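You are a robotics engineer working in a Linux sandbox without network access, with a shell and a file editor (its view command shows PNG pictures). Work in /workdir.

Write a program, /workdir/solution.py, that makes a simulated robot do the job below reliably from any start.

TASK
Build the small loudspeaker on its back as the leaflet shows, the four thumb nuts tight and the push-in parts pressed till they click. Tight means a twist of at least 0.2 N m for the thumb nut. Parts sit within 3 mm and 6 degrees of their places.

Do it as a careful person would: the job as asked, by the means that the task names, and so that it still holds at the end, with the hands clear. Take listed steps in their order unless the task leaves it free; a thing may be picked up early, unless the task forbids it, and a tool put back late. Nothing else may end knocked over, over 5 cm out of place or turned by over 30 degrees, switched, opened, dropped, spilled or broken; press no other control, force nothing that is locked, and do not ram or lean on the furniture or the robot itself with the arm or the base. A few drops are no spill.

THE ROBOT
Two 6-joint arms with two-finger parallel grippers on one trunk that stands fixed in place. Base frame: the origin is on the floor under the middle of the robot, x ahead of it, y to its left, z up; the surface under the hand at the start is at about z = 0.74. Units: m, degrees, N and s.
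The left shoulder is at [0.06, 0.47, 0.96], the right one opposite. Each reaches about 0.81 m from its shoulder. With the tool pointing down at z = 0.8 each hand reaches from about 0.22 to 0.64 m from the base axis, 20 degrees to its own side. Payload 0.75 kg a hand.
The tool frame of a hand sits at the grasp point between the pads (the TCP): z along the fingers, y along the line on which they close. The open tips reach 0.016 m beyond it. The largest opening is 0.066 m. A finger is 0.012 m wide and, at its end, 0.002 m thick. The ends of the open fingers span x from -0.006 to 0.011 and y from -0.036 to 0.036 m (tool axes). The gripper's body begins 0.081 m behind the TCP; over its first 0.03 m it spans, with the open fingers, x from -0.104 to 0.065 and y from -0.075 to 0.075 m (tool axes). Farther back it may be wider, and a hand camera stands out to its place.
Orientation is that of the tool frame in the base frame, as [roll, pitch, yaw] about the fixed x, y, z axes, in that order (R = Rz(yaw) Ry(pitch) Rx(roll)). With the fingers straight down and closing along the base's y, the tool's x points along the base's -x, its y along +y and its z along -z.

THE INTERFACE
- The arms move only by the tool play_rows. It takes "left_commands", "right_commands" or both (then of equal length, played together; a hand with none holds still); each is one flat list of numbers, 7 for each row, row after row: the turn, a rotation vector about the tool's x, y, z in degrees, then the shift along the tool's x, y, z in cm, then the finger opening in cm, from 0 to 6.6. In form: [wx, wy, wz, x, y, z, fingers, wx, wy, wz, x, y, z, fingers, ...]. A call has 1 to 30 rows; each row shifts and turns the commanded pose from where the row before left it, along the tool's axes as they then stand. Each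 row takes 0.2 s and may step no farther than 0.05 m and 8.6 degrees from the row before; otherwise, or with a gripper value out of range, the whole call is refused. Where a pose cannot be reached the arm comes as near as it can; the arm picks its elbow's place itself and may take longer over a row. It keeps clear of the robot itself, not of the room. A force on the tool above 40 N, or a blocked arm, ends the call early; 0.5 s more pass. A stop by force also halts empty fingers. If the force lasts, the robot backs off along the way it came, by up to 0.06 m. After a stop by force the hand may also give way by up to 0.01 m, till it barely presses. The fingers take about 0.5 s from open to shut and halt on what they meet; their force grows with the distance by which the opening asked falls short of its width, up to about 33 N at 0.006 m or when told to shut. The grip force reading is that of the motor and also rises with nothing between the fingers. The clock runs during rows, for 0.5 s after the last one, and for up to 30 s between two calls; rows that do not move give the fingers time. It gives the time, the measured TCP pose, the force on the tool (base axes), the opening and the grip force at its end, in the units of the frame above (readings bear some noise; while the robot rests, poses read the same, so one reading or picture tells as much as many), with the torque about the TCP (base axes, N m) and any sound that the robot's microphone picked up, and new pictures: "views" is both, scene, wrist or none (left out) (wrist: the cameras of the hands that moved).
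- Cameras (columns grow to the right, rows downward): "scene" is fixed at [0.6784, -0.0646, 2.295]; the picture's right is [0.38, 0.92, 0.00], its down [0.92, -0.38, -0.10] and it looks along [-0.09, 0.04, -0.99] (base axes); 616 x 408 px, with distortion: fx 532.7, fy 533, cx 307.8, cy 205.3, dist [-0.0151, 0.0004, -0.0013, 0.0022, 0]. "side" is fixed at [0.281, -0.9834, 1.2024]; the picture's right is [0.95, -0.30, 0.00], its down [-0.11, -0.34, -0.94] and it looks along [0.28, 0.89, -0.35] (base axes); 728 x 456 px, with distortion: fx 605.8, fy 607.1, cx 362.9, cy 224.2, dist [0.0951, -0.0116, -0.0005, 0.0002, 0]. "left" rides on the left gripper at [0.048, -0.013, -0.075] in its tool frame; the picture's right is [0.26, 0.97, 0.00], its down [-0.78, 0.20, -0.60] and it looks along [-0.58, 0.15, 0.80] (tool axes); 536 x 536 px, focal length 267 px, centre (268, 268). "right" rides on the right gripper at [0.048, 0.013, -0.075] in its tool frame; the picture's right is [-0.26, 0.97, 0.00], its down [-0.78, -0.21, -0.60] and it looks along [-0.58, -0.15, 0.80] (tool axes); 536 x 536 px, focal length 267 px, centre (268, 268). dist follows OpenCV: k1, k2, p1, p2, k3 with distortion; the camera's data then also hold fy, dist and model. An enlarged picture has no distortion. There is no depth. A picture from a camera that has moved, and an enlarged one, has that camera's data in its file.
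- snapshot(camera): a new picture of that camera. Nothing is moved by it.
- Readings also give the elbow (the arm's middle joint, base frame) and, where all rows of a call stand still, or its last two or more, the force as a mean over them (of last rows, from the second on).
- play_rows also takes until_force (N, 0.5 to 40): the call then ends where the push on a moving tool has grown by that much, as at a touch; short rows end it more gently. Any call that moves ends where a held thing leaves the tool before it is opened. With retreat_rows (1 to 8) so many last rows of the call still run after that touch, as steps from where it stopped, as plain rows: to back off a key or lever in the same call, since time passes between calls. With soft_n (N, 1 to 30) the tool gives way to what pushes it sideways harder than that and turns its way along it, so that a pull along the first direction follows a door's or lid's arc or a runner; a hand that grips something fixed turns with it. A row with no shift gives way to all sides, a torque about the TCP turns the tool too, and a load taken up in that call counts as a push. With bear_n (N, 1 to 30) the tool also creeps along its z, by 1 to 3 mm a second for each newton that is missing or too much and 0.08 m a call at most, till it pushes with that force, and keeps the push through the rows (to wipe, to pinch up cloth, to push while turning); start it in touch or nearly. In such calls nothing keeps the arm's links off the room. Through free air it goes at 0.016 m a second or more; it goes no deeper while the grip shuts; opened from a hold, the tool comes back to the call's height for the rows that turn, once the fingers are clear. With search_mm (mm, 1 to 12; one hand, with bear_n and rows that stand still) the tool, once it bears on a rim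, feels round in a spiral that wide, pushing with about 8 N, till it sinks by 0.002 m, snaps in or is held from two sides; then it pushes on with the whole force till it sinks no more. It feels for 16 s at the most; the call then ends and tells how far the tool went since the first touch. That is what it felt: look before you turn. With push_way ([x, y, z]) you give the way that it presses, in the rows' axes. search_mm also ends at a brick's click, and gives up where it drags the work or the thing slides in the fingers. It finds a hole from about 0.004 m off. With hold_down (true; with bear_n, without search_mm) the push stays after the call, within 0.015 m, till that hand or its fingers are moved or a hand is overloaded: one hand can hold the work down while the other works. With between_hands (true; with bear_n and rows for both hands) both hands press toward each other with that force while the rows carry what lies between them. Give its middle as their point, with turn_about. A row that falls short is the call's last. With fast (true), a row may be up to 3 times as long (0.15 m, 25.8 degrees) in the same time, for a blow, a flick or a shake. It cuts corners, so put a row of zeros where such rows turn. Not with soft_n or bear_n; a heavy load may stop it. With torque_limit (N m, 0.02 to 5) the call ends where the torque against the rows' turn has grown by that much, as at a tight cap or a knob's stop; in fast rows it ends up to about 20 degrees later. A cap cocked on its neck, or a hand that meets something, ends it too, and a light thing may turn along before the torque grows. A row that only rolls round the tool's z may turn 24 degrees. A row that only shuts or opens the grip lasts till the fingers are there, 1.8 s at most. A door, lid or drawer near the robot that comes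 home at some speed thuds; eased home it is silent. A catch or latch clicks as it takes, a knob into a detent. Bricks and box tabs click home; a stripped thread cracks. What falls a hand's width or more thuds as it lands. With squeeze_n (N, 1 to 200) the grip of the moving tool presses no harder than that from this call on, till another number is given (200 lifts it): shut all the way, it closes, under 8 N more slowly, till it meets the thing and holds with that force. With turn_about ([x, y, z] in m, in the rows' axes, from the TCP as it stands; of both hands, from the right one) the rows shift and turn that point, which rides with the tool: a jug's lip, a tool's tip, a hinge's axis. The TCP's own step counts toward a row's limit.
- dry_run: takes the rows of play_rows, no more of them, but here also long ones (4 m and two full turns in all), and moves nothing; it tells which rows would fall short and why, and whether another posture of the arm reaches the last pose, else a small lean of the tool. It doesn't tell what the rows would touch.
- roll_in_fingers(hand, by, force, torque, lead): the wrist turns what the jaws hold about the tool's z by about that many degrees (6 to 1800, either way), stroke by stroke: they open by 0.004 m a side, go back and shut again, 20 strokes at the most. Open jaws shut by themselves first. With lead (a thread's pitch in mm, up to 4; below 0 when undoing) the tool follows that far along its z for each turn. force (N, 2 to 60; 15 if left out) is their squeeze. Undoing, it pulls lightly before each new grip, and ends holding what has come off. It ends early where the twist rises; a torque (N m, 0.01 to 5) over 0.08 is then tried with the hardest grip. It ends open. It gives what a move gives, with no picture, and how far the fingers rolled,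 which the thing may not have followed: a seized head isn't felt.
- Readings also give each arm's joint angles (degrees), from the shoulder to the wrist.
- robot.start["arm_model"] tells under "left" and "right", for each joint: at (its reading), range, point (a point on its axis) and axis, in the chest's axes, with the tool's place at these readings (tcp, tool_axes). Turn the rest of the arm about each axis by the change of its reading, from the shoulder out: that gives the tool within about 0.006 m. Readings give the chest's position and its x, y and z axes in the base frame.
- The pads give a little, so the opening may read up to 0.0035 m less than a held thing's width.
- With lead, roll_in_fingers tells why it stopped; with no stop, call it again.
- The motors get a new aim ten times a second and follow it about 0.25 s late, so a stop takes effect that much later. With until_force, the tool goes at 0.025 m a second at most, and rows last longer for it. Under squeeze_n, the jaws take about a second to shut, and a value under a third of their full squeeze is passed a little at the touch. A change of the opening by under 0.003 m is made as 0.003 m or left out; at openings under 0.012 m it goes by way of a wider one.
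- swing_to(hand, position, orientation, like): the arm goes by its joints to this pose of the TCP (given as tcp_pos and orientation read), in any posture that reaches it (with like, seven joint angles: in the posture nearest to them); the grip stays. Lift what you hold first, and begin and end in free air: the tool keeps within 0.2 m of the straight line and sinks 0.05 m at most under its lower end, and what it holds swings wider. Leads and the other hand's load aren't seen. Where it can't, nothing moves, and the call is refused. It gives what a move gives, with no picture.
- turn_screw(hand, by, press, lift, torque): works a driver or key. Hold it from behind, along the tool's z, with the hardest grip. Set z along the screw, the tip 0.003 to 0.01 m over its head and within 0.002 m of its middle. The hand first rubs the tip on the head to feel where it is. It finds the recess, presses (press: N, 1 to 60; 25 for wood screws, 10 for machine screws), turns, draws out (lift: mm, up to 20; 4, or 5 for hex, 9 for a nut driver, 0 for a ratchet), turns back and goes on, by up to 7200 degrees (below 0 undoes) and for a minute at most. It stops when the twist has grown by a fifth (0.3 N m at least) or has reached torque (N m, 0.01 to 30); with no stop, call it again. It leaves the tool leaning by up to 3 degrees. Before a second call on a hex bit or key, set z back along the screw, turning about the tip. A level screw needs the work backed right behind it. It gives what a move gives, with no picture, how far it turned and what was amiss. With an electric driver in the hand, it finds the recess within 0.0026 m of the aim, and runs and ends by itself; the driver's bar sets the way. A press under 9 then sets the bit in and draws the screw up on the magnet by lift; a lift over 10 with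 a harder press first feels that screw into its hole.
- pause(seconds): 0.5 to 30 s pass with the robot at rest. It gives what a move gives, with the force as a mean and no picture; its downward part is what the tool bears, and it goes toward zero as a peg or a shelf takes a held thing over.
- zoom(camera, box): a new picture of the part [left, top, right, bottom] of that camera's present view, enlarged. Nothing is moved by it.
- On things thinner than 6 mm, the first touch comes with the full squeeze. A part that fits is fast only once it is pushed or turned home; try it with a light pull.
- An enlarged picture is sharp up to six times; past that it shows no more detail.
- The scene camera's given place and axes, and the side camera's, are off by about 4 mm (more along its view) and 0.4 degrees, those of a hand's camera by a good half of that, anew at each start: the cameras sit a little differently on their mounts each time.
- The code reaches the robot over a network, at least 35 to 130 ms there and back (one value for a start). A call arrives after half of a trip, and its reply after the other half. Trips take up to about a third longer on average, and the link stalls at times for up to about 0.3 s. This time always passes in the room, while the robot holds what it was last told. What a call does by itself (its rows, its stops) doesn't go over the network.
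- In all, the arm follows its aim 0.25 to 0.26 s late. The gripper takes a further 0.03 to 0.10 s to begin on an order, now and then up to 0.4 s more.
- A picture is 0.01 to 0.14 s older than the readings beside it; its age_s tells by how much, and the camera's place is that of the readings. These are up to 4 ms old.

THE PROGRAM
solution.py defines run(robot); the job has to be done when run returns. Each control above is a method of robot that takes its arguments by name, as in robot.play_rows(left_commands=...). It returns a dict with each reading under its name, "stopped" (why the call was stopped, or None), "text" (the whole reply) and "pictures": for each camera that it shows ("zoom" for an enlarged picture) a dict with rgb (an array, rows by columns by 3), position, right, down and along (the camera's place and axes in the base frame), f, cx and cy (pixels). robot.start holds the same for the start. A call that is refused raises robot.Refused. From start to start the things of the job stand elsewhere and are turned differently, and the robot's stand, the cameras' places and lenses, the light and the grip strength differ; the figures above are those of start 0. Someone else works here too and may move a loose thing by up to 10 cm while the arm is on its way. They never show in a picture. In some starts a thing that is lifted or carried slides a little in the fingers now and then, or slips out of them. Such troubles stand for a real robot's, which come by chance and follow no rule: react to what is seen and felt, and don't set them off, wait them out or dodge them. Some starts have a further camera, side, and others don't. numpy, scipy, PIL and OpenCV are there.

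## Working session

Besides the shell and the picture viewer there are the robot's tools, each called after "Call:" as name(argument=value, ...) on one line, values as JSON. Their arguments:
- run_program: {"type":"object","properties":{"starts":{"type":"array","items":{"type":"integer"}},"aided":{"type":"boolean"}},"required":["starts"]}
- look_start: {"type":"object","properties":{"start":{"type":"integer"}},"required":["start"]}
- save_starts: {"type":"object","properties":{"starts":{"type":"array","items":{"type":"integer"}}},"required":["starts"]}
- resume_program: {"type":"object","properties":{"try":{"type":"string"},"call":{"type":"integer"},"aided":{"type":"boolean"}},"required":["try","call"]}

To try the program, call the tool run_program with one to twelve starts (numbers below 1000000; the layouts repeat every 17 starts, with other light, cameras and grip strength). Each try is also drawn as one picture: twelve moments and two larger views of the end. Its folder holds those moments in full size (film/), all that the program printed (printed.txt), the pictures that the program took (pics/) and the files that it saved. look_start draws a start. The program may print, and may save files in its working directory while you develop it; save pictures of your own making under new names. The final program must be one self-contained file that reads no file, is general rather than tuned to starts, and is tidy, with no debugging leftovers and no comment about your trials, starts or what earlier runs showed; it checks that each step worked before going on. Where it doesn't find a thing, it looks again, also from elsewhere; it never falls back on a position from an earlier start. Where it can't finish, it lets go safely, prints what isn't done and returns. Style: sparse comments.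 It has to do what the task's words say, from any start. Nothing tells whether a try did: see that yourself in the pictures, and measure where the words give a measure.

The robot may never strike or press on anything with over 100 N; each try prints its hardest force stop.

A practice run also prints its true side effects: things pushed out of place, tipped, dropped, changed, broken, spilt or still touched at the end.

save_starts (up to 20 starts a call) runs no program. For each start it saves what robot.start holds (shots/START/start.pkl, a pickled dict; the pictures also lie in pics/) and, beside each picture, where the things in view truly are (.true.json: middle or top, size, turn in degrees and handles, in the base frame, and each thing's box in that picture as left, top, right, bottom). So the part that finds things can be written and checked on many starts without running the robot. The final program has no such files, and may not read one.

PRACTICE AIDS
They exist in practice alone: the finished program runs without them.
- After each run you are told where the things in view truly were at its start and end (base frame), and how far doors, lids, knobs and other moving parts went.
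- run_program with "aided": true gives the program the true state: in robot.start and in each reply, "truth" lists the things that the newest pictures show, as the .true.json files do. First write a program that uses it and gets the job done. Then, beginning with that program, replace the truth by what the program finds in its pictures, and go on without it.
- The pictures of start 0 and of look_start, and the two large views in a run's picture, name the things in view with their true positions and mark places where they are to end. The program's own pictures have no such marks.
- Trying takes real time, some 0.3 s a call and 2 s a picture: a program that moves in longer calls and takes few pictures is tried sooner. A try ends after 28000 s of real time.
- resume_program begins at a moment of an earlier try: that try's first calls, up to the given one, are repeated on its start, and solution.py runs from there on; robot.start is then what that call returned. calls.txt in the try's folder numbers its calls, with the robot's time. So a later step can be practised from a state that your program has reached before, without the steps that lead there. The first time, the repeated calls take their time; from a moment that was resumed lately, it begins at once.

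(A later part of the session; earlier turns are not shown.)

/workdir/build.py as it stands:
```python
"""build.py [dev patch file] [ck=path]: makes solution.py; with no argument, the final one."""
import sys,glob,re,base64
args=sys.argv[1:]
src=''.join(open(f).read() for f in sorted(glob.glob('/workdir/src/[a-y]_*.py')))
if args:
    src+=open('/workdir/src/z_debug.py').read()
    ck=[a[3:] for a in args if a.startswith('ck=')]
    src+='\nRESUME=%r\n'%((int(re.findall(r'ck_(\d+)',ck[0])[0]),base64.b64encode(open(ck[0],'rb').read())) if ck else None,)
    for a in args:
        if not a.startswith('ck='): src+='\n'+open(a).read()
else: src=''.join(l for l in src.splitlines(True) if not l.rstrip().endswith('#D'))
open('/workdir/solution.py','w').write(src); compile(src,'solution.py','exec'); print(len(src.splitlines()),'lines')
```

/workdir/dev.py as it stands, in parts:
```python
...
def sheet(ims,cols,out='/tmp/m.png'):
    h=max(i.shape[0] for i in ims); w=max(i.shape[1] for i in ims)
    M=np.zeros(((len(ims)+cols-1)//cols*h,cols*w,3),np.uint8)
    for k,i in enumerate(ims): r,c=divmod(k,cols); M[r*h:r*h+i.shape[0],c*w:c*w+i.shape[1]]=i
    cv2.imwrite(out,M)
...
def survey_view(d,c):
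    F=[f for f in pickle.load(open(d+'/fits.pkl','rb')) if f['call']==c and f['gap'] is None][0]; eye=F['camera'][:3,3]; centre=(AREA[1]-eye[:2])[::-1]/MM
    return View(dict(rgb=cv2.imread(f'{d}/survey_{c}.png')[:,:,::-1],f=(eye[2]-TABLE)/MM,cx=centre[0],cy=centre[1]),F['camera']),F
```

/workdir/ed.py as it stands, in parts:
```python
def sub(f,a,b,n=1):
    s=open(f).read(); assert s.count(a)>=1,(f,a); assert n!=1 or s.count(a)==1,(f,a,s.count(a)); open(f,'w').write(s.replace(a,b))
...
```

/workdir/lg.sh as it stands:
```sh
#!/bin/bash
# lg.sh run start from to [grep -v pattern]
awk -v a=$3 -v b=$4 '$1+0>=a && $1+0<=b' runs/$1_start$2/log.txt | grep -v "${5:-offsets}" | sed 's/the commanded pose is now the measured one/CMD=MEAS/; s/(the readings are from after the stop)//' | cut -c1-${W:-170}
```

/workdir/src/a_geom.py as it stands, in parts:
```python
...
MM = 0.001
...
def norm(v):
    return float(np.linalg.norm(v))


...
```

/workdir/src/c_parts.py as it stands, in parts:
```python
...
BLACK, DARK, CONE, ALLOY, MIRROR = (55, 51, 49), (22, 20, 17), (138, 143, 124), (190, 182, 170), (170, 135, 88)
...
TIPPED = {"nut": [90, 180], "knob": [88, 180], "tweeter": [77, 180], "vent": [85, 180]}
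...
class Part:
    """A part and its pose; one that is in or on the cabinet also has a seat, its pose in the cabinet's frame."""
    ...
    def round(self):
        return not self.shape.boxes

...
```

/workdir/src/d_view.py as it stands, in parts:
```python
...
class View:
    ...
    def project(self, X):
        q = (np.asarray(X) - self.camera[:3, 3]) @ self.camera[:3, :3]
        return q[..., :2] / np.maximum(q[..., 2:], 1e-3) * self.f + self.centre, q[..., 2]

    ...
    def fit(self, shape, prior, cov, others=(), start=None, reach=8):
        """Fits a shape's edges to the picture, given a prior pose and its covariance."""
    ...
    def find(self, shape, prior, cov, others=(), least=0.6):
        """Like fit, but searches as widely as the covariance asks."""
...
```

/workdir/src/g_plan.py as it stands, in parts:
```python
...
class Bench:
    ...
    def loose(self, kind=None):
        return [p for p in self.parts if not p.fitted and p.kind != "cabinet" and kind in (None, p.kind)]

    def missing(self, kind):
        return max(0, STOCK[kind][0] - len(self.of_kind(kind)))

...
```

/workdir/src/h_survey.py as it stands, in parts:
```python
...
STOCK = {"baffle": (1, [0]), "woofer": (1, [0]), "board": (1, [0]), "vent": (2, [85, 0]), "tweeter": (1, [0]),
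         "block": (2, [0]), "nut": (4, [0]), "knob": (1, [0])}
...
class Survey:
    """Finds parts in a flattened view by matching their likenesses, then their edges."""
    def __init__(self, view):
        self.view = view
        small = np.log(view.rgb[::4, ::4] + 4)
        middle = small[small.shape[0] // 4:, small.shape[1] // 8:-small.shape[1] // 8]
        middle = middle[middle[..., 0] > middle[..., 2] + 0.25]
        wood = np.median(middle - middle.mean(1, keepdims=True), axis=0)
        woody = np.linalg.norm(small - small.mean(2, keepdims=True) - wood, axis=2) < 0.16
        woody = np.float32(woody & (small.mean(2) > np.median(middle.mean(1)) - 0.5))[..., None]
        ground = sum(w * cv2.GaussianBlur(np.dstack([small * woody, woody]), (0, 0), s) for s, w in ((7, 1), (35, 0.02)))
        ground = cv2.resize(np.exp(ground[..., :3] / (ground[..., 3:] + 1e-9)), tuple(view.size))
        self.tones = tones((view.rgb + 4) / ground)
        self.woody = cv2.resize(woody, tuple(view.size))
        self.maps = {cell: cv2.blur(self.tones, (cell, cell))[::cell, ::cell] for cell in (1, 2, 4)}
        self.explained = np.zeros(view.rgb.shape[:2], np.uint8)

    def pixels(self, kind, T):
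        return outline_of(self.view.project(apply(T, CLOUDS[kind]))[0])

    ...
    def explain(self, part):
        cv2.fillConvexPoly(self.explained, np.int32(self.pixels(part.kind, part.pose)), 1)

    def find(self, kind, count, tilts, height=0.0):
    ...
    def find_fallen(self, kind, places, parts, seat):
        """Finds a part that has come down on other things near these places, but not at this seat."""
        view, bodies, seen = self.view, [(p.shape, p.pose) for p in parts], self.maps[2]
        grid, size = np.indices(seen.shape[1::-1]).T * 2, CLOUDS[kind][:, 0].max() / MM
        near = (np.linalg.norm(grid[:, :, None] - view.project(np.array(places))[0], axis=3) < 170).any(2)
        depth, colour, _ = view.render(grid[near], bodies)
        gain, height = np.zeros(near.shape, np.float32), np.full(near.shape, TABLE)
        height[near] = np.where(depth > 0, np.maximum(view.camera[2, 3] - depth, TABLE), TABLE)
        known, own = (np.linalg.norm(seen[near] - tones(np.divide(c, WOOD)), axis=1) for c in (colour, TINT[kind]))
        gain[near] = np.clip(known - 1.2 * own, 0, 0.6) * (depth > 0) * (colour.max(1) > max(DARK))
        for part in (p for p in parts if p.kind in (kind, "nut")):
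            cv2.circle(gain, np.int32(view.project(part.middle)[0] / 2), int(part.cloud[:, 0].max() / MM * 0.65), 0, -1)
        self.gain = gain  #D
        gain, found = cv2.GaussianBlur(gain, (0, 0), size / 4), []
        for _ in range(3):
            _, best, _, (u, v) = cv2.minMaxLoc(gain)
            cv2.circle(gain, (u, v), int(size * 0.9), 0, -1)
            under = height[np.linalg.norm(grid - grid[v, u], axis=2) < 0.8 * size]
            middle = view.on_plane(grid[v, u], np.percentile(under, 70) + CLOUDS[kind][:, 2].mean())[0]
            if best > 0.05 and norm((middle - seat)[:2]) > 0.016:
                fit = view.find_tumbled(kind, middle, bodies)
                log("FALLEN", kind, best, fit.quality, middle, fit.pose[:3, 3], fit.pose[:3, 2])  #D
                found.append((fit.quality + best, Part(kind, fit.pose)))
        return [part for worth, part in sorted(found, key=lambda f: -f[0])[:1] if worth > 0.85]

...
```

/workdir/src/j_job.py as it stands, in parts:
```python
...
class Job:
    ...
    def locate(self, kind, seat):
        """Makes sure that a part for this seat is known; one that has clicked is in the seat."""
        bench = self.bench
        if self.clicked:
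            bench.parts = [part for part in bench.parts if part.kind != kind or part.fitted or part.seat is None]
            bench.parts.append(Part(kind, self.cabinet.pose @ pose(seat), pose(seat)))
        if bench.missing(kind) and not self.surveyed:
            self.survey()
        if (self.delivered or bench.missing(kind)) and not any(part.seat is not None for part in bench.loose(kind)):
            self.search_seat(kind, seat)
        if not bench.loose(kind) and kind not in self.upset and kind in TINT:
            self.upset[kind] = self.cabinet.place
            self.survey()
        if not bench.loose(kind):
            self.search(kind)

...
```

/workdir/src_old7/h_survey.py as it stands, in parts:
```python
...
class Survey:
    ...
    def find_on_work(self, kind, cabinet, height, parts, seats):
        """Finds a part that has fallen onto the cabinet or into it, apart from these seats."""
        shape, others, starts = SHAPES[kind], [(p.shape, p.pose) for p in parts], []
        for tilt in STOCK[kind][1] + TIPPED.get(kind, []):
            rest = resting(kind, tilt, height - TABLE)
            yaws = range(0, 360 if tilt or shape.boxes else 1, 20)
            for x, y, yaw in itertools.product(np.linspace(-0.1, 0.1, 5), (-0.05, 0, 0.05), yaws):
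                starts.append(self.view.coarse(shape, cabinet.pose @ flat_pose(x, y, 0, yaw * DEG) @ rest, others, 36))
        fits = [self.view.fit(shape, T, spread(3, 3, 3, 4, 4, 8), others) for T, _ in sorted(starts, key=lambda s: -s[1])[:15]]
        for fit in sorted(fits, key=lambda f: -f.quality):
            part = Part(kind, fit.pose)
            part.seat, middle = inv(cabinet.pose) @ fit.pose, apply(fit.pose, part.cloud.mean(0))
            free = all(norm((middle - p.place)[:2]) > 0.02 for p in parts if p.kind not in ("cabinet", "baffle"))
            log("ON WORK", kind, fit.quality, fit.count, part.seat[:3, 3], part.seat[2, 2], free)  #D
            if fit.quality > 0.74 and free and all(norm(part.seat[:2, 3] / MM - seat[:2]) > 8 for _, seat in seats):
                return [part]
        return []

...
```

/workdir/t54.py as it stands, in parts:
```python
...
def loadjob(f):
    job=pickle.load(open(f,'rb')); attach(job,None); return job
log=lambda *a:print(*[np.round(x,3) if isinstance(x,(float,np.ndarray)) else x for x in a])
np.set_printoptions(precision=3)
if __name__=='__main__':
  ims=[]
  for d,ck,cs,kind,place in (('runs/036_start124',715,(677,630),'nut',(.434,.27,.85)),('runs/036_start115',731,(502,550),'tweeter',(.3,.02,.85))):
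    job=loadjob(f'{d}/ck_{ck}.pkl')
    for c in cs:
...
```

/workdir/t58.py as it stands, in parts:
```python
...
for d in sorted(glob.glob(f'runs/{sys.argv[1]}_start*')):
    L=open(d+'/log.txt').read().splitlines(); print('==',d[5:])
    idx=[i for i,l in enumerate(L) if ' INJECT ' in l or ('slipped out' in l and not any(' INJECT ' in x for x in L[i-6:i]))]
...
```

```bash
cd /workdir && cp -r src src_old8 && cat ed.py && cat > p5.py <<'EOF'
from ed import *
sub(H, '''        cv2.fillConvexPoly(self.explained, np.int32(self.pixels(part.kind, part.pose)), 1)
''', '''        """Takes a known part out of the picture, so that it does not disturb the search for its neighbours."""
        corners = self.pixels(part.kind, part.pose)
        cv2.fillConvexPoly(self.explained, np.int32(corners), 1)
        for cell, image in self.maps.items():
            cv2.fillConvexPoly(image, np.int32(np.round(corners / cell)), 0)
''')
sub(H, "cv2.blur(self.tones, (cell, cell))[::cell, ::cell] for cell", "cv2.blur(self.tones, (cell, cell))[::cell, ::cell].copy() for cell")
sub(H, "for p in parts], self.maps[2]", "for p in parts], cv2.blur(self.tones, (2, 2))[::2, ::2]")
sub(H, "(colour.max(1) > max(DARK))", "(colour.max(1) > max(BLACK))")
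sub(H, '''                found.append((fit.quality + best, Part(kind, fit.pose)))
''', '''                part = Part(kind, fit.pose)
                if all(norm((part.middle - p.middle)[:2]) > 1.2 * size * MM for p in parts if p.kind in (kind, "nut")):
                    found.append((fit.quality + best, part))
''')
sub(J, '''        if (self.delivered or bench.missing(kind)) and not any(part.seat is not None for part in bench.loose(kind)):
''', '''        at_seat = any(part.seat is not None and norm(part.seat[:2, 3] - seat[:2]) < 0.016 for part in bench.loose(kind))
        if not at_seat and (self.delivered or bench.missing(kind)):
''')
EOF
python3 p5.py && cat > t59.py <<'EOF'
exec(open('/workdir/t54.py').read().split("if __name__=='__main__':\n  ims")[0])
log_fit=lambda *a:None
import re
ims=[]
for arg in sys.argv[1:]:
    st,c,kind=arg.split(':'); c=int(c); d=f'runs/037_start{st}'
    ck=max(int(re.findall(r'ck_(\d+)',f)[0]) for f in glob.glob(d+'/ck_*.pkl') if int(re.findall(r'ck_(\d+)',f)[0])<c)
    job=loadjob(f'{d}/ck_{ck}.pkl'); v,F=survey_view(d,c); s=Survey(v); b=job.bench
    b.parts=[p for p in b.parts if p.fitted or p is job.cabinet]
    print('==',arg)
    for p in b.parts: s.explain(p)
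    for k in STOCK:
        if b.missing(k): b.parts+=s.find(k,b.missing(k),STOCK[k][1],.005*(k=='baffle'))
    if b.missing(kind): b.parts+=s.find(kind,1,TIPPED.get(kind,()))
    L=[l for l in open(d+'/log.txt') if 'LANDED' in l and abs(int(l.split()[0])-c)<3]; print(*L)
    x,y=eval(L[-1].split(kind)[1].split(']')[0]+']')[:2]; u=np.int32(v.project(np.array([x,y,.75]))[0])
    ims.append(cv2.resize(np.uint8(v.rgb[u[1]-70:u[1]+70,u[0]-70:u[0]+70,::-1]),(350,350)))
sheet(ims,4)
EOF
ls runs/037_start131/survey_* runs/037_start138/survey_*; python3 t59.py 141:227:block 138:439:nut | grep "==\|block\|nut"
```

```text
def sub(f,a,b,n=1):
    s=open(f).read(); assert s.count(a)>=1,(f,a); assert n!=1 or s.count(a)==1,(f,a,s.count(a)); open(f,'w').write(s.replace(a,b))
def between(f,a,b,new):
    s=open(f).read(); i=s.index(a); j=s.index(b,i+1) if b else len(s); open(f,'w').write(s[:i]+new+s[j:])
A,B,C,D,F,G,H,J,Z=['/workdir/src/%s.py'%n for n in('a_geom','b_shape','c_parts','d_view','f_arm','g_plan','h_survey','j_job','z_debug')]
runs/037_start131/survey_1012.png
runs/037_start131/survey_11.png
runs/037_start131/survey_128.png
runs/037_start131/survey_180.png
runs/037_start131/survey_248.png
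runs/037_start131/survey_282.png
runs/037_start131/survey_329.png
runs/037_start131/survey_38.png
runs/037_start131/survey_389.png
runs/037_start131/survey_430.png
runs/037_start131/survey_478.png
runs/037_start131/survey_525.png
runs/037_start131/survey_589.png
runs/037_start131/survey_672.png
runs/037_start131/survey_724.png
runs/037_start131/survey_76.png
runs/037_start131/survey_776.png
runs/037_start131/survey_890.png
runs/037_start138/survey_10.png
runs/037_start138/survey_169.png
runs/037_start138/survey_188.png
runs/037_start138/survey_208.png
runs/037_start138/survey_320.png
runs/037_start138/survey_36.png
runs/037_start138/survey_382.png
runs/037_start138/survey_417.png
runs/037_start138/survey_439.png
runs/037_start138/survey_486.png
runs/037_start138/survey_562.png
runs/037_start138/survey_646.png
runs/037_start138/survey_74.png
runs/037_start138/survey_743.png
runs/037_start138/survey_835.png
runs/037_start138/survey_895.png
runs/037_start138/survey_911.png
runs/037_start138/survey_927.png
== 141:227:block
cand block [0.578 0.291] [np.float64(1.32)]
cand block [0.737 0.277] [np.float64(0.91)]
cand block [ 0.747 -0.105] [np.float64(0.82)]
found block [0.578 0.291 0.74 ] [-0. -0.  1.] 1.32
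cand nut [ 0.412 -0.199] [np.float64(1.3)]
cand nut [ 0.314 -0.308] [np.float64(1.3)]
cand nut [ 0.331 -0.233] [np.float64(1.27)]
cand nut [0.306 0.263] [np.float64(1.12)]
cand nut [0.72  0.284] [np.float64(0.53)]
cand nut [ 0.724 -0.112] [np.float64(0.47)]
found nut [ 0.412 -0.199  0.74 ] [ 0. -0.  1.] 1.3
found nut [ 0.314 -0.308  0.74 ] [ 0. -0.  1.] 1.3
found nut [ 0.331 -0.233  0.74 ] [ 0. -0.  1.] 1.27
found nut [0.306 0.263 0.74 ] [ 0. -0.  1.] 1.12
228 LANDED block [0.581, 0.289, 0.752] 88.0 0 [0.74, 0.764]
== 138:439:nut
cand nut [0.274 0.205] [np.float64(0.8)]
cand nut [ 0.566 -0.301] [np.float64(0.5)]
cand nut [0.734 0.394] [np.float64(0.55)]
cand nut [ 0.664 -0.314] [np.float64(0.4)]
cand nut [ 0.611 -0.299] [np.float64(0.46)]
cand nut [0.689 0.155] [np.float64(0.43)]
cand nut [0.268 0.213] [np.float64(1.0), np.float64(1.18)]
cand nut [0.201 0.164] [np.float64(0.86), np.float64(0.76)]
cand nut [ 0.592 -0.081] [np.float64(0.72), np.float64(0.73)]
cand nut [ 0.69  -0.095] [np.float64(0.64), np.float64(0.64)]
cand nut [0.272 0.207] [np.float64(0.81)]
cand nut [0.731 0.394] [np.float64(0.53)]
cand nut [ 0.566 -0.293] [np.float64(0.55)]
cand nut [ 0.613 -0.299] [np.float64(0.5)]
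found nut [0.278 0.199 0.753] [-0.565  0.825 -0.   ] 1.18
440 LANDED nut [0.368, -0.051, 0.836] -76.0 0 [0.829, 0.843]
 440 LANDED nut [0.388, 0.133, 0.752] 103.0 90 [0.735, 0.77]
```

```bash
cd /workdir && python3 -c "
import cv2,glob,numpy as np
a=cv2.imread('runs/037_start138/survey_439.png'); b=cv2.imread('runs/037_start131/survey_672.png')
cv2.imwrite('/tmp/m.png',np.hstack([cv2.resize(a[430:780,400:850],None,fx=1.4,fy=1.4),cv2.resize(b[400:750,330:780],None,fx=1.4,fy=1.4)]))"; W=150 ./lg.sh 037 138 417 440 "offsets\|descend\|rise\| call \|swing\|tumbled" | grep -i "nut" | head -40;  python3 t59.py 131:672:tweeter | grep "==\|tweeter"
```

```text
417 cand nut [ 0.563 -0.3  ] [np.float64(0.52)]
417 cand nut [0.734 0.394] [np.float64(0.53)]
417 cand nut [0.272 0.208] [np.float64(0.73)]
417 cand nut [ 0.665 -0.314] [np.float64(0.39)]
417 cand nut [0.689 0.155] [np.float64(0.45)]
417 cand nut [ 0.61  -0.299] [np.float64(0.45)]
417 cand nut [0.271 0.216] [np.float64(0.87), np.float64(0.99)]
417 cand nut [ 0.593 -0.081] [np.float64(0.74), np.float64(0.72)]
417 cand nut [0.201 0.155] [np.float64(0.77), np.float64(0.68)]
417 cand nut [ 0.69  -0.095] [np.float64(0.66), np.float64(0.64)]
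417 cand nut [0.738 0.395] [np.float64(0.52)]
417 cand nut [0.272 0.207] [np.float64(0.78)]
417 cand nut [ 0.567 -0.293] [np.float64(0.54)]
417 cand nut [ 0.613 -0.299] [np.float64(0.47)]
417 found nut [0.276 0.199 0.753] [-0.383  0.924  0.   ] 0.99
417 fit 129 nut q 0.99 n 34 [-1.2 8.3 -5.8] [9.4 5.0 -134.6]
417 FALLEN nut 0.094 0.994 [ 0.37  -0.057  0.85 ] [ 0.369 -0.049  0.844] [-0.093 -0.112  0.989]
417 RELAY nut left tilt -20.0 pen 0.0 [ 0.369 -0.049  0.844] [-0.093 -0.112  0.989] [0.455 0.145 0.74 ] [ 0. -0.  1.]
421 fit 130 nut q 0.97 n 72 [-1.2 -0.0 -0.2] [-4.0 5.0 0.1]
421 fit 131 nut q 1.0 n 72 [-1.3 0.9 -5.4] [2.3 1.2 44.6]
421 TRUTH nut [0.368, -0.053, 0.85] 14.0 0 [0.843, 0.857]
423 GRIP nut gap 25.1 width 26.0
425 fit 132 nut q 1.0 n 93 [0.0 -1.0 -0.4] [-1.8 0.3 -0.0]
425 hold nut [ 5.5 -0.1 16.3] [-0.314  0.009 -0.949]
426 INJECT nut 0.3 True [0.407 0.004 0.854]
428 TROUBLE the nut slipped out of the fingers ['  File "solution.py", line 732, in set_fingers', '    self.send([STILL], squeeze_n=squeeze)', '    ~~
439 cand nut [ 0.565 -0.301] [np.float64(0.5)]
439 cand nut [0.734 0.394] [np.float64(0.55)]
439 cand nut [0.272 0.208] [np.float64(0.74)]
439 cand nut [ 0.664 -0.314] [np.float64(0.39)]
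439 cand nut [ 0.612 -0.297] [np.float64(0.43)]
439 cand nut [0.689 0.155] [np.float64(0.43)]
439 cand nut [0.27  0.215] [np.float64(0.86), np.float64(0.98)]
439 cand nut [ 0.592 -0.081] [np.float64(0.72), np.float64(0.74)]
439 cand nut [0.201 0.156] [np.float64(0.78), np.float64(0.68)]
439 cand nut [ 0.689 -0.095] [np.float64(0.64), np.float64(0.63)]
439 cand nut [0.738 0.395] [np.float64(0.52)]
439 cand nut [0.272 0.207] [np.float64(0.74)]
439 cand nut [ 0.565 -0.293] [np.float64(0.54)]
439 cand nut [ 0.614 -0.3  ] [np.float64(0.5)]
== 131:672:tweeter
cand tweeter [ 0.751 -0.146] [np.float64(0.75)]
cand tweeter [0.737 0.225] [np.float64(0.72)]
cand tweeter [ 0.755 -0.193] [np.float64(0.59), np.float64(0.29)]
cand tweeter [ 0.908 -0.212] [np.float64(0.57), np.float64(0.31)]
cand tweeter [ 0.8   -0.199] [np.float64(0.54), np.float64(0.19)]
cand tweeter [ 0.843 -0.201] [np.float64(0.56), np.float64(0.19)]
cand tweeter [0.416 0.266] [np.float64(0.49)]
cand tweeter [0.75  0.231] [np.float64(0.4)]
cand tweeter [0.19  0.685] [np.float64(0.4)]
cand tweeter [0.242 0.684] [np.float64(0.38)]
673 LANDED tweeter [0.425, 0.256, 0.762] 56.0 72 [0.724, 0.8]
```

View /tmp/m.png

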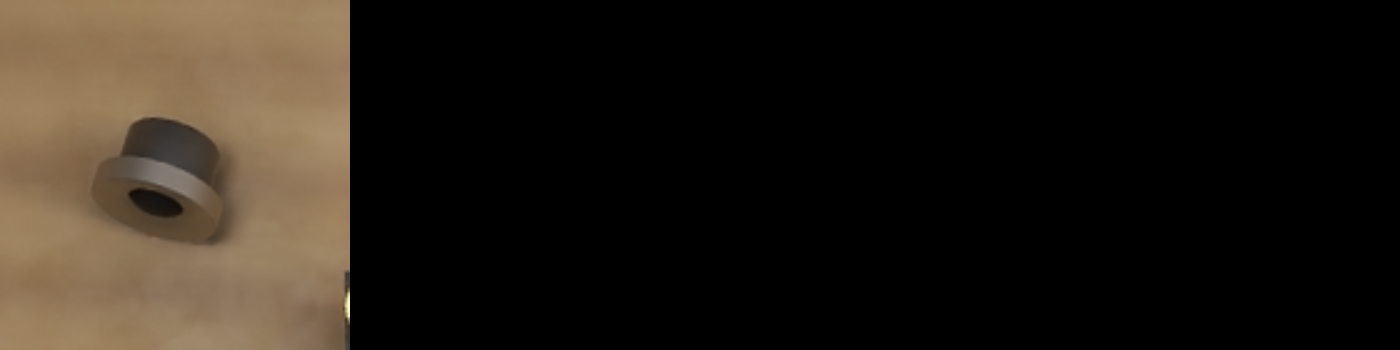

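```bash
cd /workdir && python3 -c "
import cv2,glob,numpy as np
a=cv2.imread('runs/037_start138/survey_439.png')
cv2.imwrite('/tmp/m.png',cv2.resize(a[480:760,440:850],None,fx=2,fy=2))"
```

```text
(no output)
```

View /tmp/m.png

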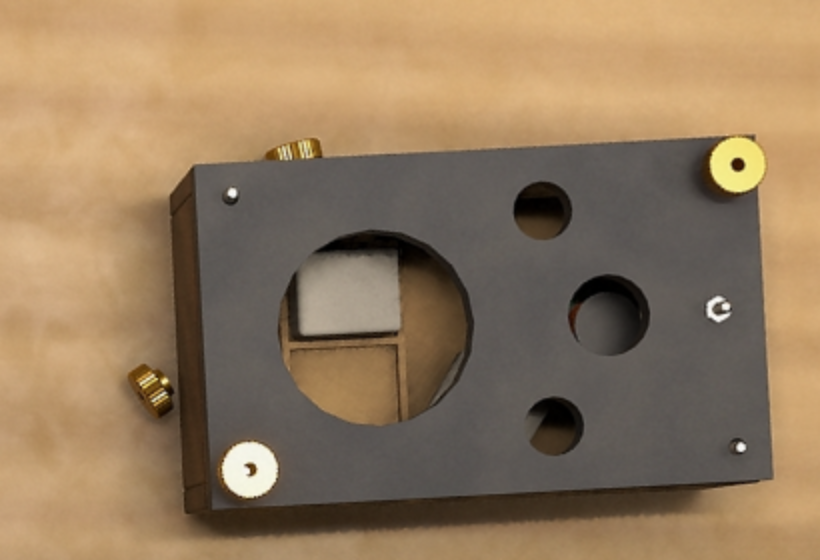

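```bash
cd /workdir && time python3 t_survey.py | cut -c1-230
```

```text
18 cab 1.13 baf 1.27 woo 1.35 boa 1.29 ven 1.43 ven 1.4 twe 1.27 blo 1.37 blo 1.35 nut 1.27 nut 1.2 nut 0.99 nut 0.97 kno 1.34 15s
19 cab 1.2 baf 1.36 woo 1.37 boa 1.43 ven 1.44 ven 1.42 twe 1.2 blo 1.39 blo 1.39 nut 1.36 nut 1.26 nut 1.24 nut 1.15 kno 1.31 14s
20 cab 1.25 baf 1.22 woo 1.35 boa 1.34 ven 1.36 ven 1.32 twe 1.28 blo 1.38 blo 1.34 nut 1.32 nut 1.31 nut 1.21 nut 1.2 kno 1.23 15s
21 cab 1.24 baf 1.32 woo 1.33 boa 1.36 ven 1.41 ven 1.38 twe 1.29 blo 1.32 blo 1.28 nut 1.33 nut 1.25 nut 1.21 nut 1.18 kno 1.25 15s
22 cab 1.21 baf 1.31 woo 1.36 boa 1.37 ven 1.39 ven 1.39 twe 1.24 blo 1.38 blo 1.37 nut 1.28 nut 1.28 nut 1.12 nut 1.1 kno 1.27 14s
23 cab 1.18 baf 1.29 woo 1.35 boa 1.25 ven 1.4 ven 1.38 twe 1.26 blo 1.36 blo 1.33 nut 1.32 nut 1.24 nut 1.18 MISS nut kno 1.22 14s
24 cab 1.18 baf 1.34 woo 1.4 boa 1.32 ven 1.44 ven 1.4 twe 1.16 blo 1.37 blo 1.33 nut 1.35 nut 1.32 nut 1.26 MISS nut kno 1.3 14s
25 cab 1.19 baf 1.34 woo 1.37 boa 1.37 ven 1.42 ven 1.38 twe 1.25 blo 1.34 MISS block nut 1.42 nut 1.34 nut 1.25 kno 1.31 14s
26 cab 1.27 baf 1.32 woo 1.36 boa 1.39 ven 1.42 ven 1.37 twe 1.25 blo 1.36 blo 1.21 nut 1.3 nut 1.3 nut 1.25 nut 1.18 kno 1.37 14s
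27 cab 1.26 baf 1.36 woo 1.37 boa 1.35 ven 1.4 ven 1.4 twe 1.29 blo 1.36 blo 1.34 nut 1.29 nut 1.28 nut 1.25 kno 1.35 14s
28 cab 1.23 baf 1.28 woo 1.35 boa 1.15 ven 1.42 ven 1.38 twe 1.19 blo 1.36 blo 1.36 nut 1.25 nut 1.24 nut 1.23 nut 1.21 kno 1.2 13s
29 cab 1.28 baf 1.13 woo 1.36 boa 1.41 ven 1.38 ven 1.37 twe 1.18 blo 1.31 blo 1.3 nut 1.33 nut 1.32 nut 1.22 MISS nut kno 1.32 14s
30 cab 1.19 baf 1.32 woo 1.36 boa 1.39 ven 1.38 ven 1.32 twe 1.21 blo 1.33 blo 1.33 nut 1.32 nut 1.31 nut 1.29 nut 1.23 kno 1.25 14s
31 cab 1.12 baf 1.32 woo 1.37 boa 1.21 ven 1.4 ven 1.4 twe 1.16 blo 1.4 blo 1.39 nut 1.29 nut 1.26 nut 1.21 nut 1.08 kno 1.18 14s
32 cab 1.19 baf 1.29 woo 1.37 boa 1.39 ven 1.41 ven 1.31 twe 1.15 blo 1.3 blo 1.3 nut 1.25 nut 1.2 nut 1.19 nut 1.17 kno 1.19 15s
33 cab 1.25 baf 1.37 woo 1.35 boa 1.41 ven 1.4 ven 1.38 twe 1.22 blo 1.34 blo 1.34 nut 1.22 nut 1.22 nut 1.18 nut 1.17 kno 1.21 15s
34 cab 1.29 baf 1.32 woo 1.34 boa 1.41 ven 1.4 ven 1.37 twe 1.25 blo 1.36 blo 1.33 nut 1.28 nut 1.27 nut 1.26 nut 1.22 kno 1.21 14s
real	2m9.242s
user	4m2.461s
sys	0m0.341s
```

```bash
cd /workdir && cat src/f_arm.py; cat src/z_debug.py; cat x0.py
```

```text
# ---------------------------------------------------------------- moving the arms

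STILL = [0] * 6


class Arm:
    """One arm. Its methods take and give true poses; the errors of its readings are in offsets and mount."""

    # Every descent starts with the joints set off like this, so that their friction always acts the same way.
    PRELOAD = np.radians([0.6, 0, -2.2, 1.2, 2.2, 1.5])
    # How far the command leads the joints while they rise or the wrist rolls; the shoulder's is per metre of reach.
    RISING, ROLLING = np.radians([0, -5.6, -0.7, 0, 0.25, 0]), np.radians([0, -3.3, -0.55, 0, 0.1, 0])
    GIVE = np.radians([0, 0.42, 0.4, 0, 0.8, 0])  # of each joint, per N m

    def __init__(self, robot, side, sounds):
        self.robot, self.side, self.shoulder, self.sounds = robot, side, SHOULDER[side], sounds
        self.opening, self.parked, self.snags = 0.066, False, 0
        self.load = self.lost = self.hold = self.taken = self.grasp = self.origin = None
        self.hear(robot.start)
        self.command = self.reading
        self.mount = inv(self.reading) @ camera_pose(robot.start["pictures"][side])
        self.stated_mount = self.mount  #D
        self.offsets, self.lead = np.zeros(6), np.radians([-0.1, -0.3, 0.1, -0.1, -0.3, -0.2])

    def hear(self, reply):
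        """Takes in a reply; tells whether the call ended early."""
        turned = Rotation.from_euler("xyz", reply[self.side + "_orientation"], degrees=True)
        self.reading = pose(reply[self.side + "_tcp_pos"], turned.as_matrix())
        self.gap, self.twist = reply[self.side + "_finger_gap"], -reply[self.side + "_ft_torque"][2]
        self.sounds += re.findall("click|snap|pop", " ".join(re.findall("heard.*", reply["text"].lower())))
        log_call(self, reply)  #D
        stopped = bool(reply["stopped"]) or "now the measured one" in reply["text"]
        if stopped:
            self.command = self.reading
        if self.load and self.opening == 0 and self.gap < self.grasp.grip.width - 0.009:
            self.load, self.lost = None, self.load
            self.lost.pose = self.pose @ self.hold
            raise Trouble(f"the {self.lost.kind} slipped out of the fingers")
        return stopped

    @property
    def pose(self):
        return forward(self.side, inverse(self.side, self.reading) + self.offsets)[0]

    @property
    def weight(self):
        return WEIGHT.get(self.load.kind, 0) if self.load else 0

    def joints(self, T):
        return inverse(self.side, T) - self.offsets

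    def sag(self, q):
        return self.GIVE * forward(self.side, q)[1][2] * self.weight

    def radius(self, p):
        return np.linalg.norm((p - self.shoulder)[..., :2], axis=-1)

    def strain(self, T, weight=0):
        """How awkward a tool pose is for this arm; infinite where it is out of range."""
        q = self.joints(T)
        if (q < LIMITS[0]).any() or (q > LIMITS[1]).any() or self.radius(T[:3, 3] - WRIST * T[:3, 2]) < 0.25:
            return np.inf
        q = q / DEG
        stretch = (min(0, q[2] + 35) / 35) ** 2 + weight * (min(0, q[2] + 25) / 60) ** 2
        return stretch + max(0, q[1] - 67.5) + max(0, 16 - q[4]) / 6 + (q[3] / 90) ** 2 + (max(0, abs(q[5]) - 110) / 100) ** 2

    def drawn_in(self, T):
        """The pose itself, or one nearer to the shoulder where it is too far."""
        w = T[:3, 3] - WRIST * T[:3, 2] - self.shoulder
        excess = norm(w[:2]) - np.sqrt((0.596 - 0.002 * self.weight) ** 2 - w[2] ** 2)
        return shifted(T, -level(bearing(w)) * max(excess, 0))

    def rows_to(self, goal, step):
        spin, shift = turn_of(self.command[:3, :3].T @ goal[:3, :3]), goal[:3, 3] - self.command[:3, 3]
        n = int(max(norm(shift) / step, norm(spin) / min(8 * DEG, 5 * step))) + 1
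        rows = [[*spin / n / DEG, *shift / n * 100 @ self.command[:3, :3] @ turn(spin * k / n)] for k in range(n)]
        self.command = goal
        return rows

    def pace(self):
        """The longest row: far out and under load, the drag of faster joints reads as a large force."""
        return 0.006 if self.weight and self.radius(self.command[:3, 3]) > 0.62 else 0.05

    def play(self, *legs):
        """Moves the commanded pose through legs of (pose, metres a row)."""
        rows = [row for goal, step in legs for row in self.rows_to(goal, min(step, self.pace()))]
        for first in range(0, len(rows), 30):
            if self.send(rows[first:first + 30]):
                raise Stopped(f"the {self.side} arm was stopped")

    def send(self, rows, **options):
        flat = [float(x) for row in rows for x in (*row, self.opening * 100)]
        return self.hear(self.robot.play_rows(**{self.side + "_commands": flat}, **options))

    def set_fingers(self, opening, squeeze=200):
        self.opening = float(np.clip(opening, 0, 0.066))
        self.send([STILL], squeeze_n=squeeze)

    def aim(self, T, lead=None):
        """The command that brings the tool to a pose, by default at the end of a descent."""
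        q = self.joints(T)
        lead = self.lead if lead is None else lead * (1, self.radius(T[:3, 3]), 1, 1, 1, 1)
        return forward(self.side, q + lead + self.sag(q))[0]

    def swing(self, T, lead=np.zeros(6)):
        """Goes to a pose by the joints; slowly where the robot refuses that or stops on the way."""
        goal, height, self.parked = self.aim(T, lead), max(self.pose[2, 3], T[2, 3]), False
        try:
            if self.swing_joints(goal):
                log("SWING STOPPED")  #D
                self.rise(height - self.pose[2, 3])
                self.creep(goal)
                self.swing_joints(goal)
        except self.robot.Refused:
            log("REFUSED", (inverse(self.side, self.command) / DEG).round(0), (inverse(self.side, goal) / DEG).round(0), self.command[:3, 3], goal[:3, 3])  #D
            self.creep(goal)
        log("swing", *mmdeg(offset(self.pose, T)), "lead", lead[1] / DEG, "r", self.radius(T[:3, 3]))  #D

    def swing_joints(self, goal):
        sign = -1 if self.side == "left" else 1
        like = np.insert(inverse(self.side, goal) / DEG * (sign, 1, 1, sign, 1, sign) + (0, 0, 90, 0, 0, 0), 2, 0)
        angles = Rotation.from_matrix(goal[:3, :3]).as_euler("xyz", degrees=True)
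        reply = self.robot.swing_to(hand=self.side, position=goal[:3, 3].tolist(), orientation=angles.tolist(),
                                    like=like.tolist())
        self.command = goal
        return self.hear(reply)

    def creep(self, goal):
        way = np.linspace(inverse(self.side, self.command), inverse(self.side, goal), 9)
        self.play(*((forward(self.side, q)[0], 0.02) for q in way[1:]))

    def rise(self, height):
        """Lifts the tool straight up; the first leg only takes up the joints' friction."""
        if height > 0.002:
            here, step = self.pose, 0.012 if self.weight else 0.02
            top = self.drawn_in(shifted(here, EZ * (height + 0.003)))
            self.play((self.aim(here, self.RISING), 0.03), (self.aim(top, self.RISING), step))
            missing = top[2, 3] - self.pose[2, 3]
            log("rise", *mmdeg(offset(self.pose, top)))  #D
            if missing > 0.007:
                self.play((self.drawn_in(shifted(self.command, EZ * missing)), step))

    def unstretch(self):
        """Slides a heavy load inward where the arm is too far out to lift it."""
        here = self.pose
        excess = max(self.radius(here[:3, 3]) - 0.68 + 0.007 * self.weight, 0.03 * (self.joints(here)[2] < -47 * DEG))
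        if self.weight and excess > 0.005:
            inward = -level(bearing(here[:3, 3] - self.shoulder))
            self.play((self.aim(shifted(here, inward * excess), self.RISING / 2), 0.004))

    def descend(self, T, run=0.015, learning=0.8):
        """Comes down to a pose from above, and learns by how much the joints trail."""
        goal, height = self.aim(T), run + 0.09 * self.radius(T[:3, 3]) ** 2 + 0.003 * self.weight
        top = forward(self.side, inverse(self.side, self.drawn_in(shifted(goal, EZ * height))) + self.PRELOAD)[0]
        self.play((top, 0.03), (shifted(goal, EZ * 0.014), 0.012), (goal, 0.006))
        miss, q = offset(self.pose, T), inverse(self.side, self.reading)
        trail = np.clip(inverse(self.side, self.command) - q - self.sag(q), -3 * DEG, 3 * DEG)
        self.lead = self.lead + learning * (trail - self.lead)
        log("descend miss", *mmdeg(miss), "lead", (self.lead / DEG).round(1))  #D
        return miss

    def pressing(self):
        """The way in which the command has to go for the soft arm to press straight down."""
        return unit(-EZ - 0.28 * level(bearing(self.reading[:3, 3] - self.shoulder)))

    def lower(self, depth, beyond=0.0):
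        """Goes straight down toward a touch, and then presses."""
        low = shifted(self.command, -EZ * max(depth, 0))
        try:
            self.play((low, 0.004), (shifted(low, self.pressing() * beyond), 0.004))
        except Stopped:
            self.swing(self.pose)

    def wiggle(self, size, twist):
        """Swivels the hand from the wrist in a widening spiral, turning it to and fro as well."""
        middle, wrist = self.command, pose(-EZ * WRIST)
        swivels = [np.array([size / WRIST * np.cos(k), size / WRIST * np.sin(k), twist * np.sin(0.62 * k)])
                   * (0.4 + 0.6 * k / 20) for k in range(21)]
        self.play(*((middle @ wrist @ pose(R=turn(v)) @ inv(wrist), 0.03) for v in swivels), (middle, 0.03))

    def bear(self, force, rows, **options):
        """Presses with a force, then lets the push off."""
        way = self.pressing()
        self.command = shifted(self.reading, way * force * 0.0015)
        self.send([STILL] * rows, bear_n=force, push_way=(way @ self.reading[:3, :3]).tolist(), **options)
        self.swing(self.pose)

    @property
    def wrist_angle(self):
        return inverse(self.side, self.reading)[5] / DEG

    def roll(self, angle, step, start=None, about=0.0, **options):
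        """Turns the last joint to this angle, about a line between the pads; tells whether the twist ended it."""
        rows = [STILL] + ([] if start is None else self.rows_to(start, 0.04))
        by, axis = angle - inverse(self.side, self.command)[5] / DEG, pose(EX * about)
        n = min(int(max(abs(by) / step, abs(by * DEG * about) / 0.0015)) + 1, 30 - len(rows))
        self.command = self.command @ axis @ flat_pose(0, 0, 0, by * DEG) @ inv(axis)
        return self.send(rows + [[0, 0, by / n, 0, 0, 0]] * n, turn_about=[float(about), 0, 0], **options)

    def upright_at(self, point, angle, about=0.0):
        """The tool pointing down, with its last joint at this angle and the line between its pads through a point."""
        R = turn(EZ * (bearing(point - self.shoulder) - angle * DEG - self.offsets[5])) @ DOWN
        return pose(point - R[:, 0] * about, R)

    def look(self):
        view = View(self.robot.snapshot(camera=self.side)["pictures"][self.side])
        self.place_view(view)
        return view

    def place_view(self, view):
        view.arm, view.camera, view.fingers = self, self.pose @ self.mount, [(fingers_shape(self.gap), self.pose)]


class Calibration:
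    """A Kalman filter over both arms' joint offsets and camera mounts, the scene camera and the work."""

    SLOTS = {"left": (slice(0, 6), slice(6, 12)), "right": (slice(12, 18), slice(18, 24))}
    SCENE, WORK = slice(24, 30), slice(30, 36)

    def __init__(self, arms):
        self.arms, self.scene, self.work = arms, np.zeros(6), np.eye(4)
        arm = [np.diag(np.square(np.radians([1.5, 1, 1, 3, 1.5, 3]))), spread(2, 2, 2.5, 0.25, 0.25, 0.25)]
        self.cov = block_diag(*arm, *arm, spread(4, 4, 8, 0.4, 0.4, 0.4), spread(0, 0, 0.3, 0.05, 0.05, 0))

    def loosen(self, shift, twist):
        self.cov[self.WORK, self.WORK] += spread(shift, shift, 0, 0, 0, twist)

    def sensitivity(self, view, point):
        """How a thing at this point seems to move in a view with each of the errors."""
        H, from_camera = np.zeros((6, len(self.cov))), carry(point - view.camera[:3, 3])
        if view.arm is None:
            H[:, self.SCENE] = -from_camera
        else:
            tool, J = forward(view.arm.side, inverse(view.arm.side, view.arm.pose))
            joints, mount = self.SLOTS[view.arm.side]
            H[:, joints], H[:, mount] = -carry(point - tool[:3, 3]) @ J, -from_camera @ both(tool[:3, :3])
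        return H

    def doubt(self, view, point):
        H = self.sensitivity(view, point)
        return H @ self.cov @ H.T

    def learn(self, view, fit, T, H, S):
        """Corrects the errors by the fit of a thing that was expected at T; gives its pose in the corrected view."""
        gain = self.cov @ H.T
        change = gain @ np.linalg.solve(S, offset(fit.pose, T))
        self.cov += np.diag((0.04 * change) ** 2) - gain @ np.linalg.solve(np.eye(6) + fit.info @ S, fit.info) @ gain.T
        self.cov = (self.cov + self.cov.T) / 2
        seen = inv(view.camera) @ fit.pose
        for arm in self.arms:
            joints, mount = self.SLOTS[arm.side]
            arm.offsets, arm.mount = arm.offsets + change[joints], nudged(arm.mount, change[mount])
        self.scene, self.work = self.scene + change[self.SCENE], nudged(self.work, change[self.WORK])
        if view.arm is None:
            view.camera = nudged(view.camera, change[self.SCENE])
        else:
            view.arm.place_view(view)
            log("offsets", view.arm.side, (view.arm.offsets / DEG).round(1), mmdeg(offset(view.arm.mount, view.arm.stated_mount))[0])  #D
        return view.camera @ seen

    def see_work(self, view, shape, others, doubts, least):
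        """Seeks the work ever farther (mm, degrees) from where it was; a far fit has to be clearly the better one."""
        H = self.sensitivity(view, self.work[:3, 3])
        H[:, self.WORK] = np.eye(6)
        sag = 0.6 * view.arm.weight if view.arm else 0
        S, best = H @ self.cov @ H.T + spread(0.8, 0.8, 0.8 + sag, 0.25, 0.25, 0.25), None
        for shift, twist in doubts:
            if least < 0.82:
                loose = spread(shift, shift, 0, 0, 0, twist)
                fit = view.find(shape, self.work, S + loose, others)
                best = (fit, loose) if fit.quality > least else best
                least = max(least, 0.6, fit.quality + 0.1)
        if best is not None:
            self.cov[self.WORK, self.WORK] += best[1]
            return self.learn(view, best[0], self.work, H, S + best[1])

    def see_fingers(self, views):
        """Finds the camera's mount by the fingers, which alone are dark in all of these views."""
        view, arm = views[-1], views[-1].arm
        view.rgb, view.fingers = np.max([other.rgb for other in views], axis=0), []
        H = self.sensitivity(view, arm.pose[:3, 3])
        H[:, self.SLOTS[arm.side][0]] = 0
        S = H @ self.cov @ H.T + spread(0.3, 0.2, 0.3, 0.05, 0.05, 0.05)
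        fit = view.find(fingers_shape(arm.gap, False), arm.pose, S, (), 0.95)
        if fit.quality > 0.85:
            self.learn(view, fit, arm.pose, H, S)


import pickle, time, base64, traceback
np.set_printoptions(precision=3, suppress=True, linewidth=200)
FITS, CALLS, CAP = [], [0], [1700]
LOG = []
def log(*a):
    LOG.append(' '.join(str(np.round(x, 3) if isinstance(x, (float, np.ndarray)) else x) for x in (CALLS[0], *a)))
def flush():
    open('log.txt', 'w').write('\n'.join(LOG) + '\n'); pickle.dump(FITS, open('fits.pkl', 'wb'))
def register():
    import sys, types
    m = sys.modules['sol'] = types.ModuleType('sol')
    for k, v in list(globals().items()):
        if isinstance(v, type) and v.__module__ == __name__: v.__module__ = 'sol'; setattr(m, k, v)
def resume(robot):
    register()
    if not RESUME: return None
    job = pickle.loads(base64.b64decode(RESUME[1])); CALLS[0] = RESUME[0]; attach(job, robot); return job
def log_fit(view, shape, prior, fit, others):
    name = lambda s: ([k for k, v in SHAPES.items() if v is s] + ['fingers'])[0]
    d = offset(fit.pose, prior)
    log('fit', len(FITS), name(shape), 'q', round(fit.quality, 2), 'n', fit.count, *mmdeg(d))
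    FITS.append(dict(call=CALLS[0], key=view.key, camera=view.camera, kind=name(shape), prior=prior, pose=fit.pose, quality=fit.quality,
                     gap=view.arm.gap if view.arm else None, tool=view.arm.pose if view.arm else None, others=[(name(s), T) for s, T in others]))
KIND = {'speaker cabinet': 'cabinet', 'damping block': 'block', 'speaker baffle': 'baffle', 'crossover board': 'board', 'thumb nut': 'nut', 'woofer': 'woofer', 'tweeter': 'tweeter', 'bass vent': 'vent', 'level knob': 'knob'}
def truepose(t):
    k = KIND[t['name']]; c = np.array(t['centre'])
    if t['tilt'] > 45:
        R = turn(EZ * (t['yaw'] + 180) * DEG) @ turn(EY * t['tilt'] * DEG); return pose(c - R[:, 2] * t['size'][2] / 2, R)
    return flat_pose(c[0], c[1], c[2] - t['size'][2] / 2 if k == 'baffle' else t['foot_top_z'][0], t['yaw'] * DEG)
class Counted:
    def __init__(s, robot): s.robot, s.start, s.Refused, s.truth = robot, robot.start, robot.Refused, robot.start.get('truth')
    def __getattr__(s, n):
        def f(**kw):
            CALLS[0] += 1
            r = getattr(s.robot, n)(**kw)
            if r.get('truth'): s.truth = r['truth']
            if r.get('time_s', 0) > CAP[0]: raise TimeoutError('overtime')
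            return r
        return f
def checkpoint(job, tag):
    robot = job.robot
    for o in (job, *job.arms): o.robot = None
    for p in job.bench.parts + [a.lost for a in job.arms if a.lost]: p.shape = None
    pickle.dump(job, open(f'ck_{CALLS[0]}.pkl', 'wb'))
    attach(job, robot)
    log('CHECKPOINT', tag); flush()
def attach(job, robot):
    for o in (job, *job.arms): o.robot = robot
    for p in job.bench.parts + [a.lost for a in job.arms if a.lost]: p.shape = SHAPES[p.kind]
    if job.anchor is not job.cabinet: job.cabinet.shape = SHAPES['covered']
def truth_of(job, kind, near=None):
    L = [t for t in job.robot.truth or [] if KIND.get(t['name']) == kind]
    if near is not None: L = sorted(L, key=lambda t: norm(t['centre'] - near))[:1]
    for t in L: log('TRUTH', kind, t['centre'], t['yaw'], t['tilt'], t['foot_top_z'])
def mmdeg(d): return [' '.join('%.1f' % x for x in v).join('[]') for v in (d[:3] * 1000, d[3:] / DEG)]
def log_call(arm, r):
    extra = [l for l in r['text'].splitlines() if not l.startswith(('left_', 'right_', 'chest', 'time_s')) or len(l) > 90]
    extra = [l for l in extra if 'joints allow' not in l and l.strip()]
    log('call', arm.side[0], r['time_s'], (arm.reading[:3, 3] * 1000).round(1), round(arm.gap * 1000, 1), r[arm.side + '_ft_force'], r[arm.side + '_ft_torque'][2], r[arm.side + '_joint angles'][-1], *extra)

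def run(robot):
    robot = Counted(robot); t0 = time.process_time()
    job = resume(robot) or Job(robot)
    try:
        try:
            if job.cabinet is None: job.prepare()
            elif job.done == 0: job.persist(job.move_cabinet)
            job.assemble()
        except Trouble as trouble: print(f"Not done ({trouble}): " + ", ".join(kind for kind, _ in SEATS[job.done:]))
        checkpoint(job, 'end')
        job.leave()
    except Exception: log(traceback.format_exc()); print(traceback.format_exc()[-300:])
    print('troubles', sum('TROUBLE' in l for l in LOG), 'cpu', round(time.process_time() - t0))
    flush()
```

```bash
cd /workdir && mv src src_new && cp -r src_old8 src && python3 t_survey.py 23 24 25 29 | cut -c1-200; rm -r src && mv src_new src && time python3 smoke.py 1 12 2>&1 | tail -8 && python3 build.py x0.py
```

```text
23 cab 1.18 baf 1.29 woo 1.35 boa 1.25 ven 1.4 ven 1.38 twe 1.26 blo 1.36 blo 1.33 nut 1.32 nut 1.24 nut 1.18 MISS nut kno 1.22 15s
24 cab 1.18 baf 1.34 woo 1.4 boa 1.32 ven 1.44 ven 1.4 twe 1.16 blo 1.37 blo 1.33 nut 1.35 nut 1.32 nut 1.26 MISS nut kno 1.3 15s
25 cab 1.19 baf 1.34 woo 1.37 boa 1.37 ven 1.42 ven 1.38 twe 1.25 blo 1.34 MISS block nut 1.42 nut 1.34 nut 1.25 kno 1.31 14s
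29 cab 1.28 baf 1.13 woo 1.36 boa 1.41 ven 1.38 ven 1.37 twe 1.18 blo 1.31 blo 1.3 nut 1.33 nut 1.32 nut 1.22 MISS nut kno 1.32 15s
troubles 0 cpu 17
1 time 896 calls 535 pics 114


troubles 0 cpu 16
12 time 861 calls 509 pics 108


2177 lines
real	0m33.050s
user	0m32.866s
sys	0m0.159s
```

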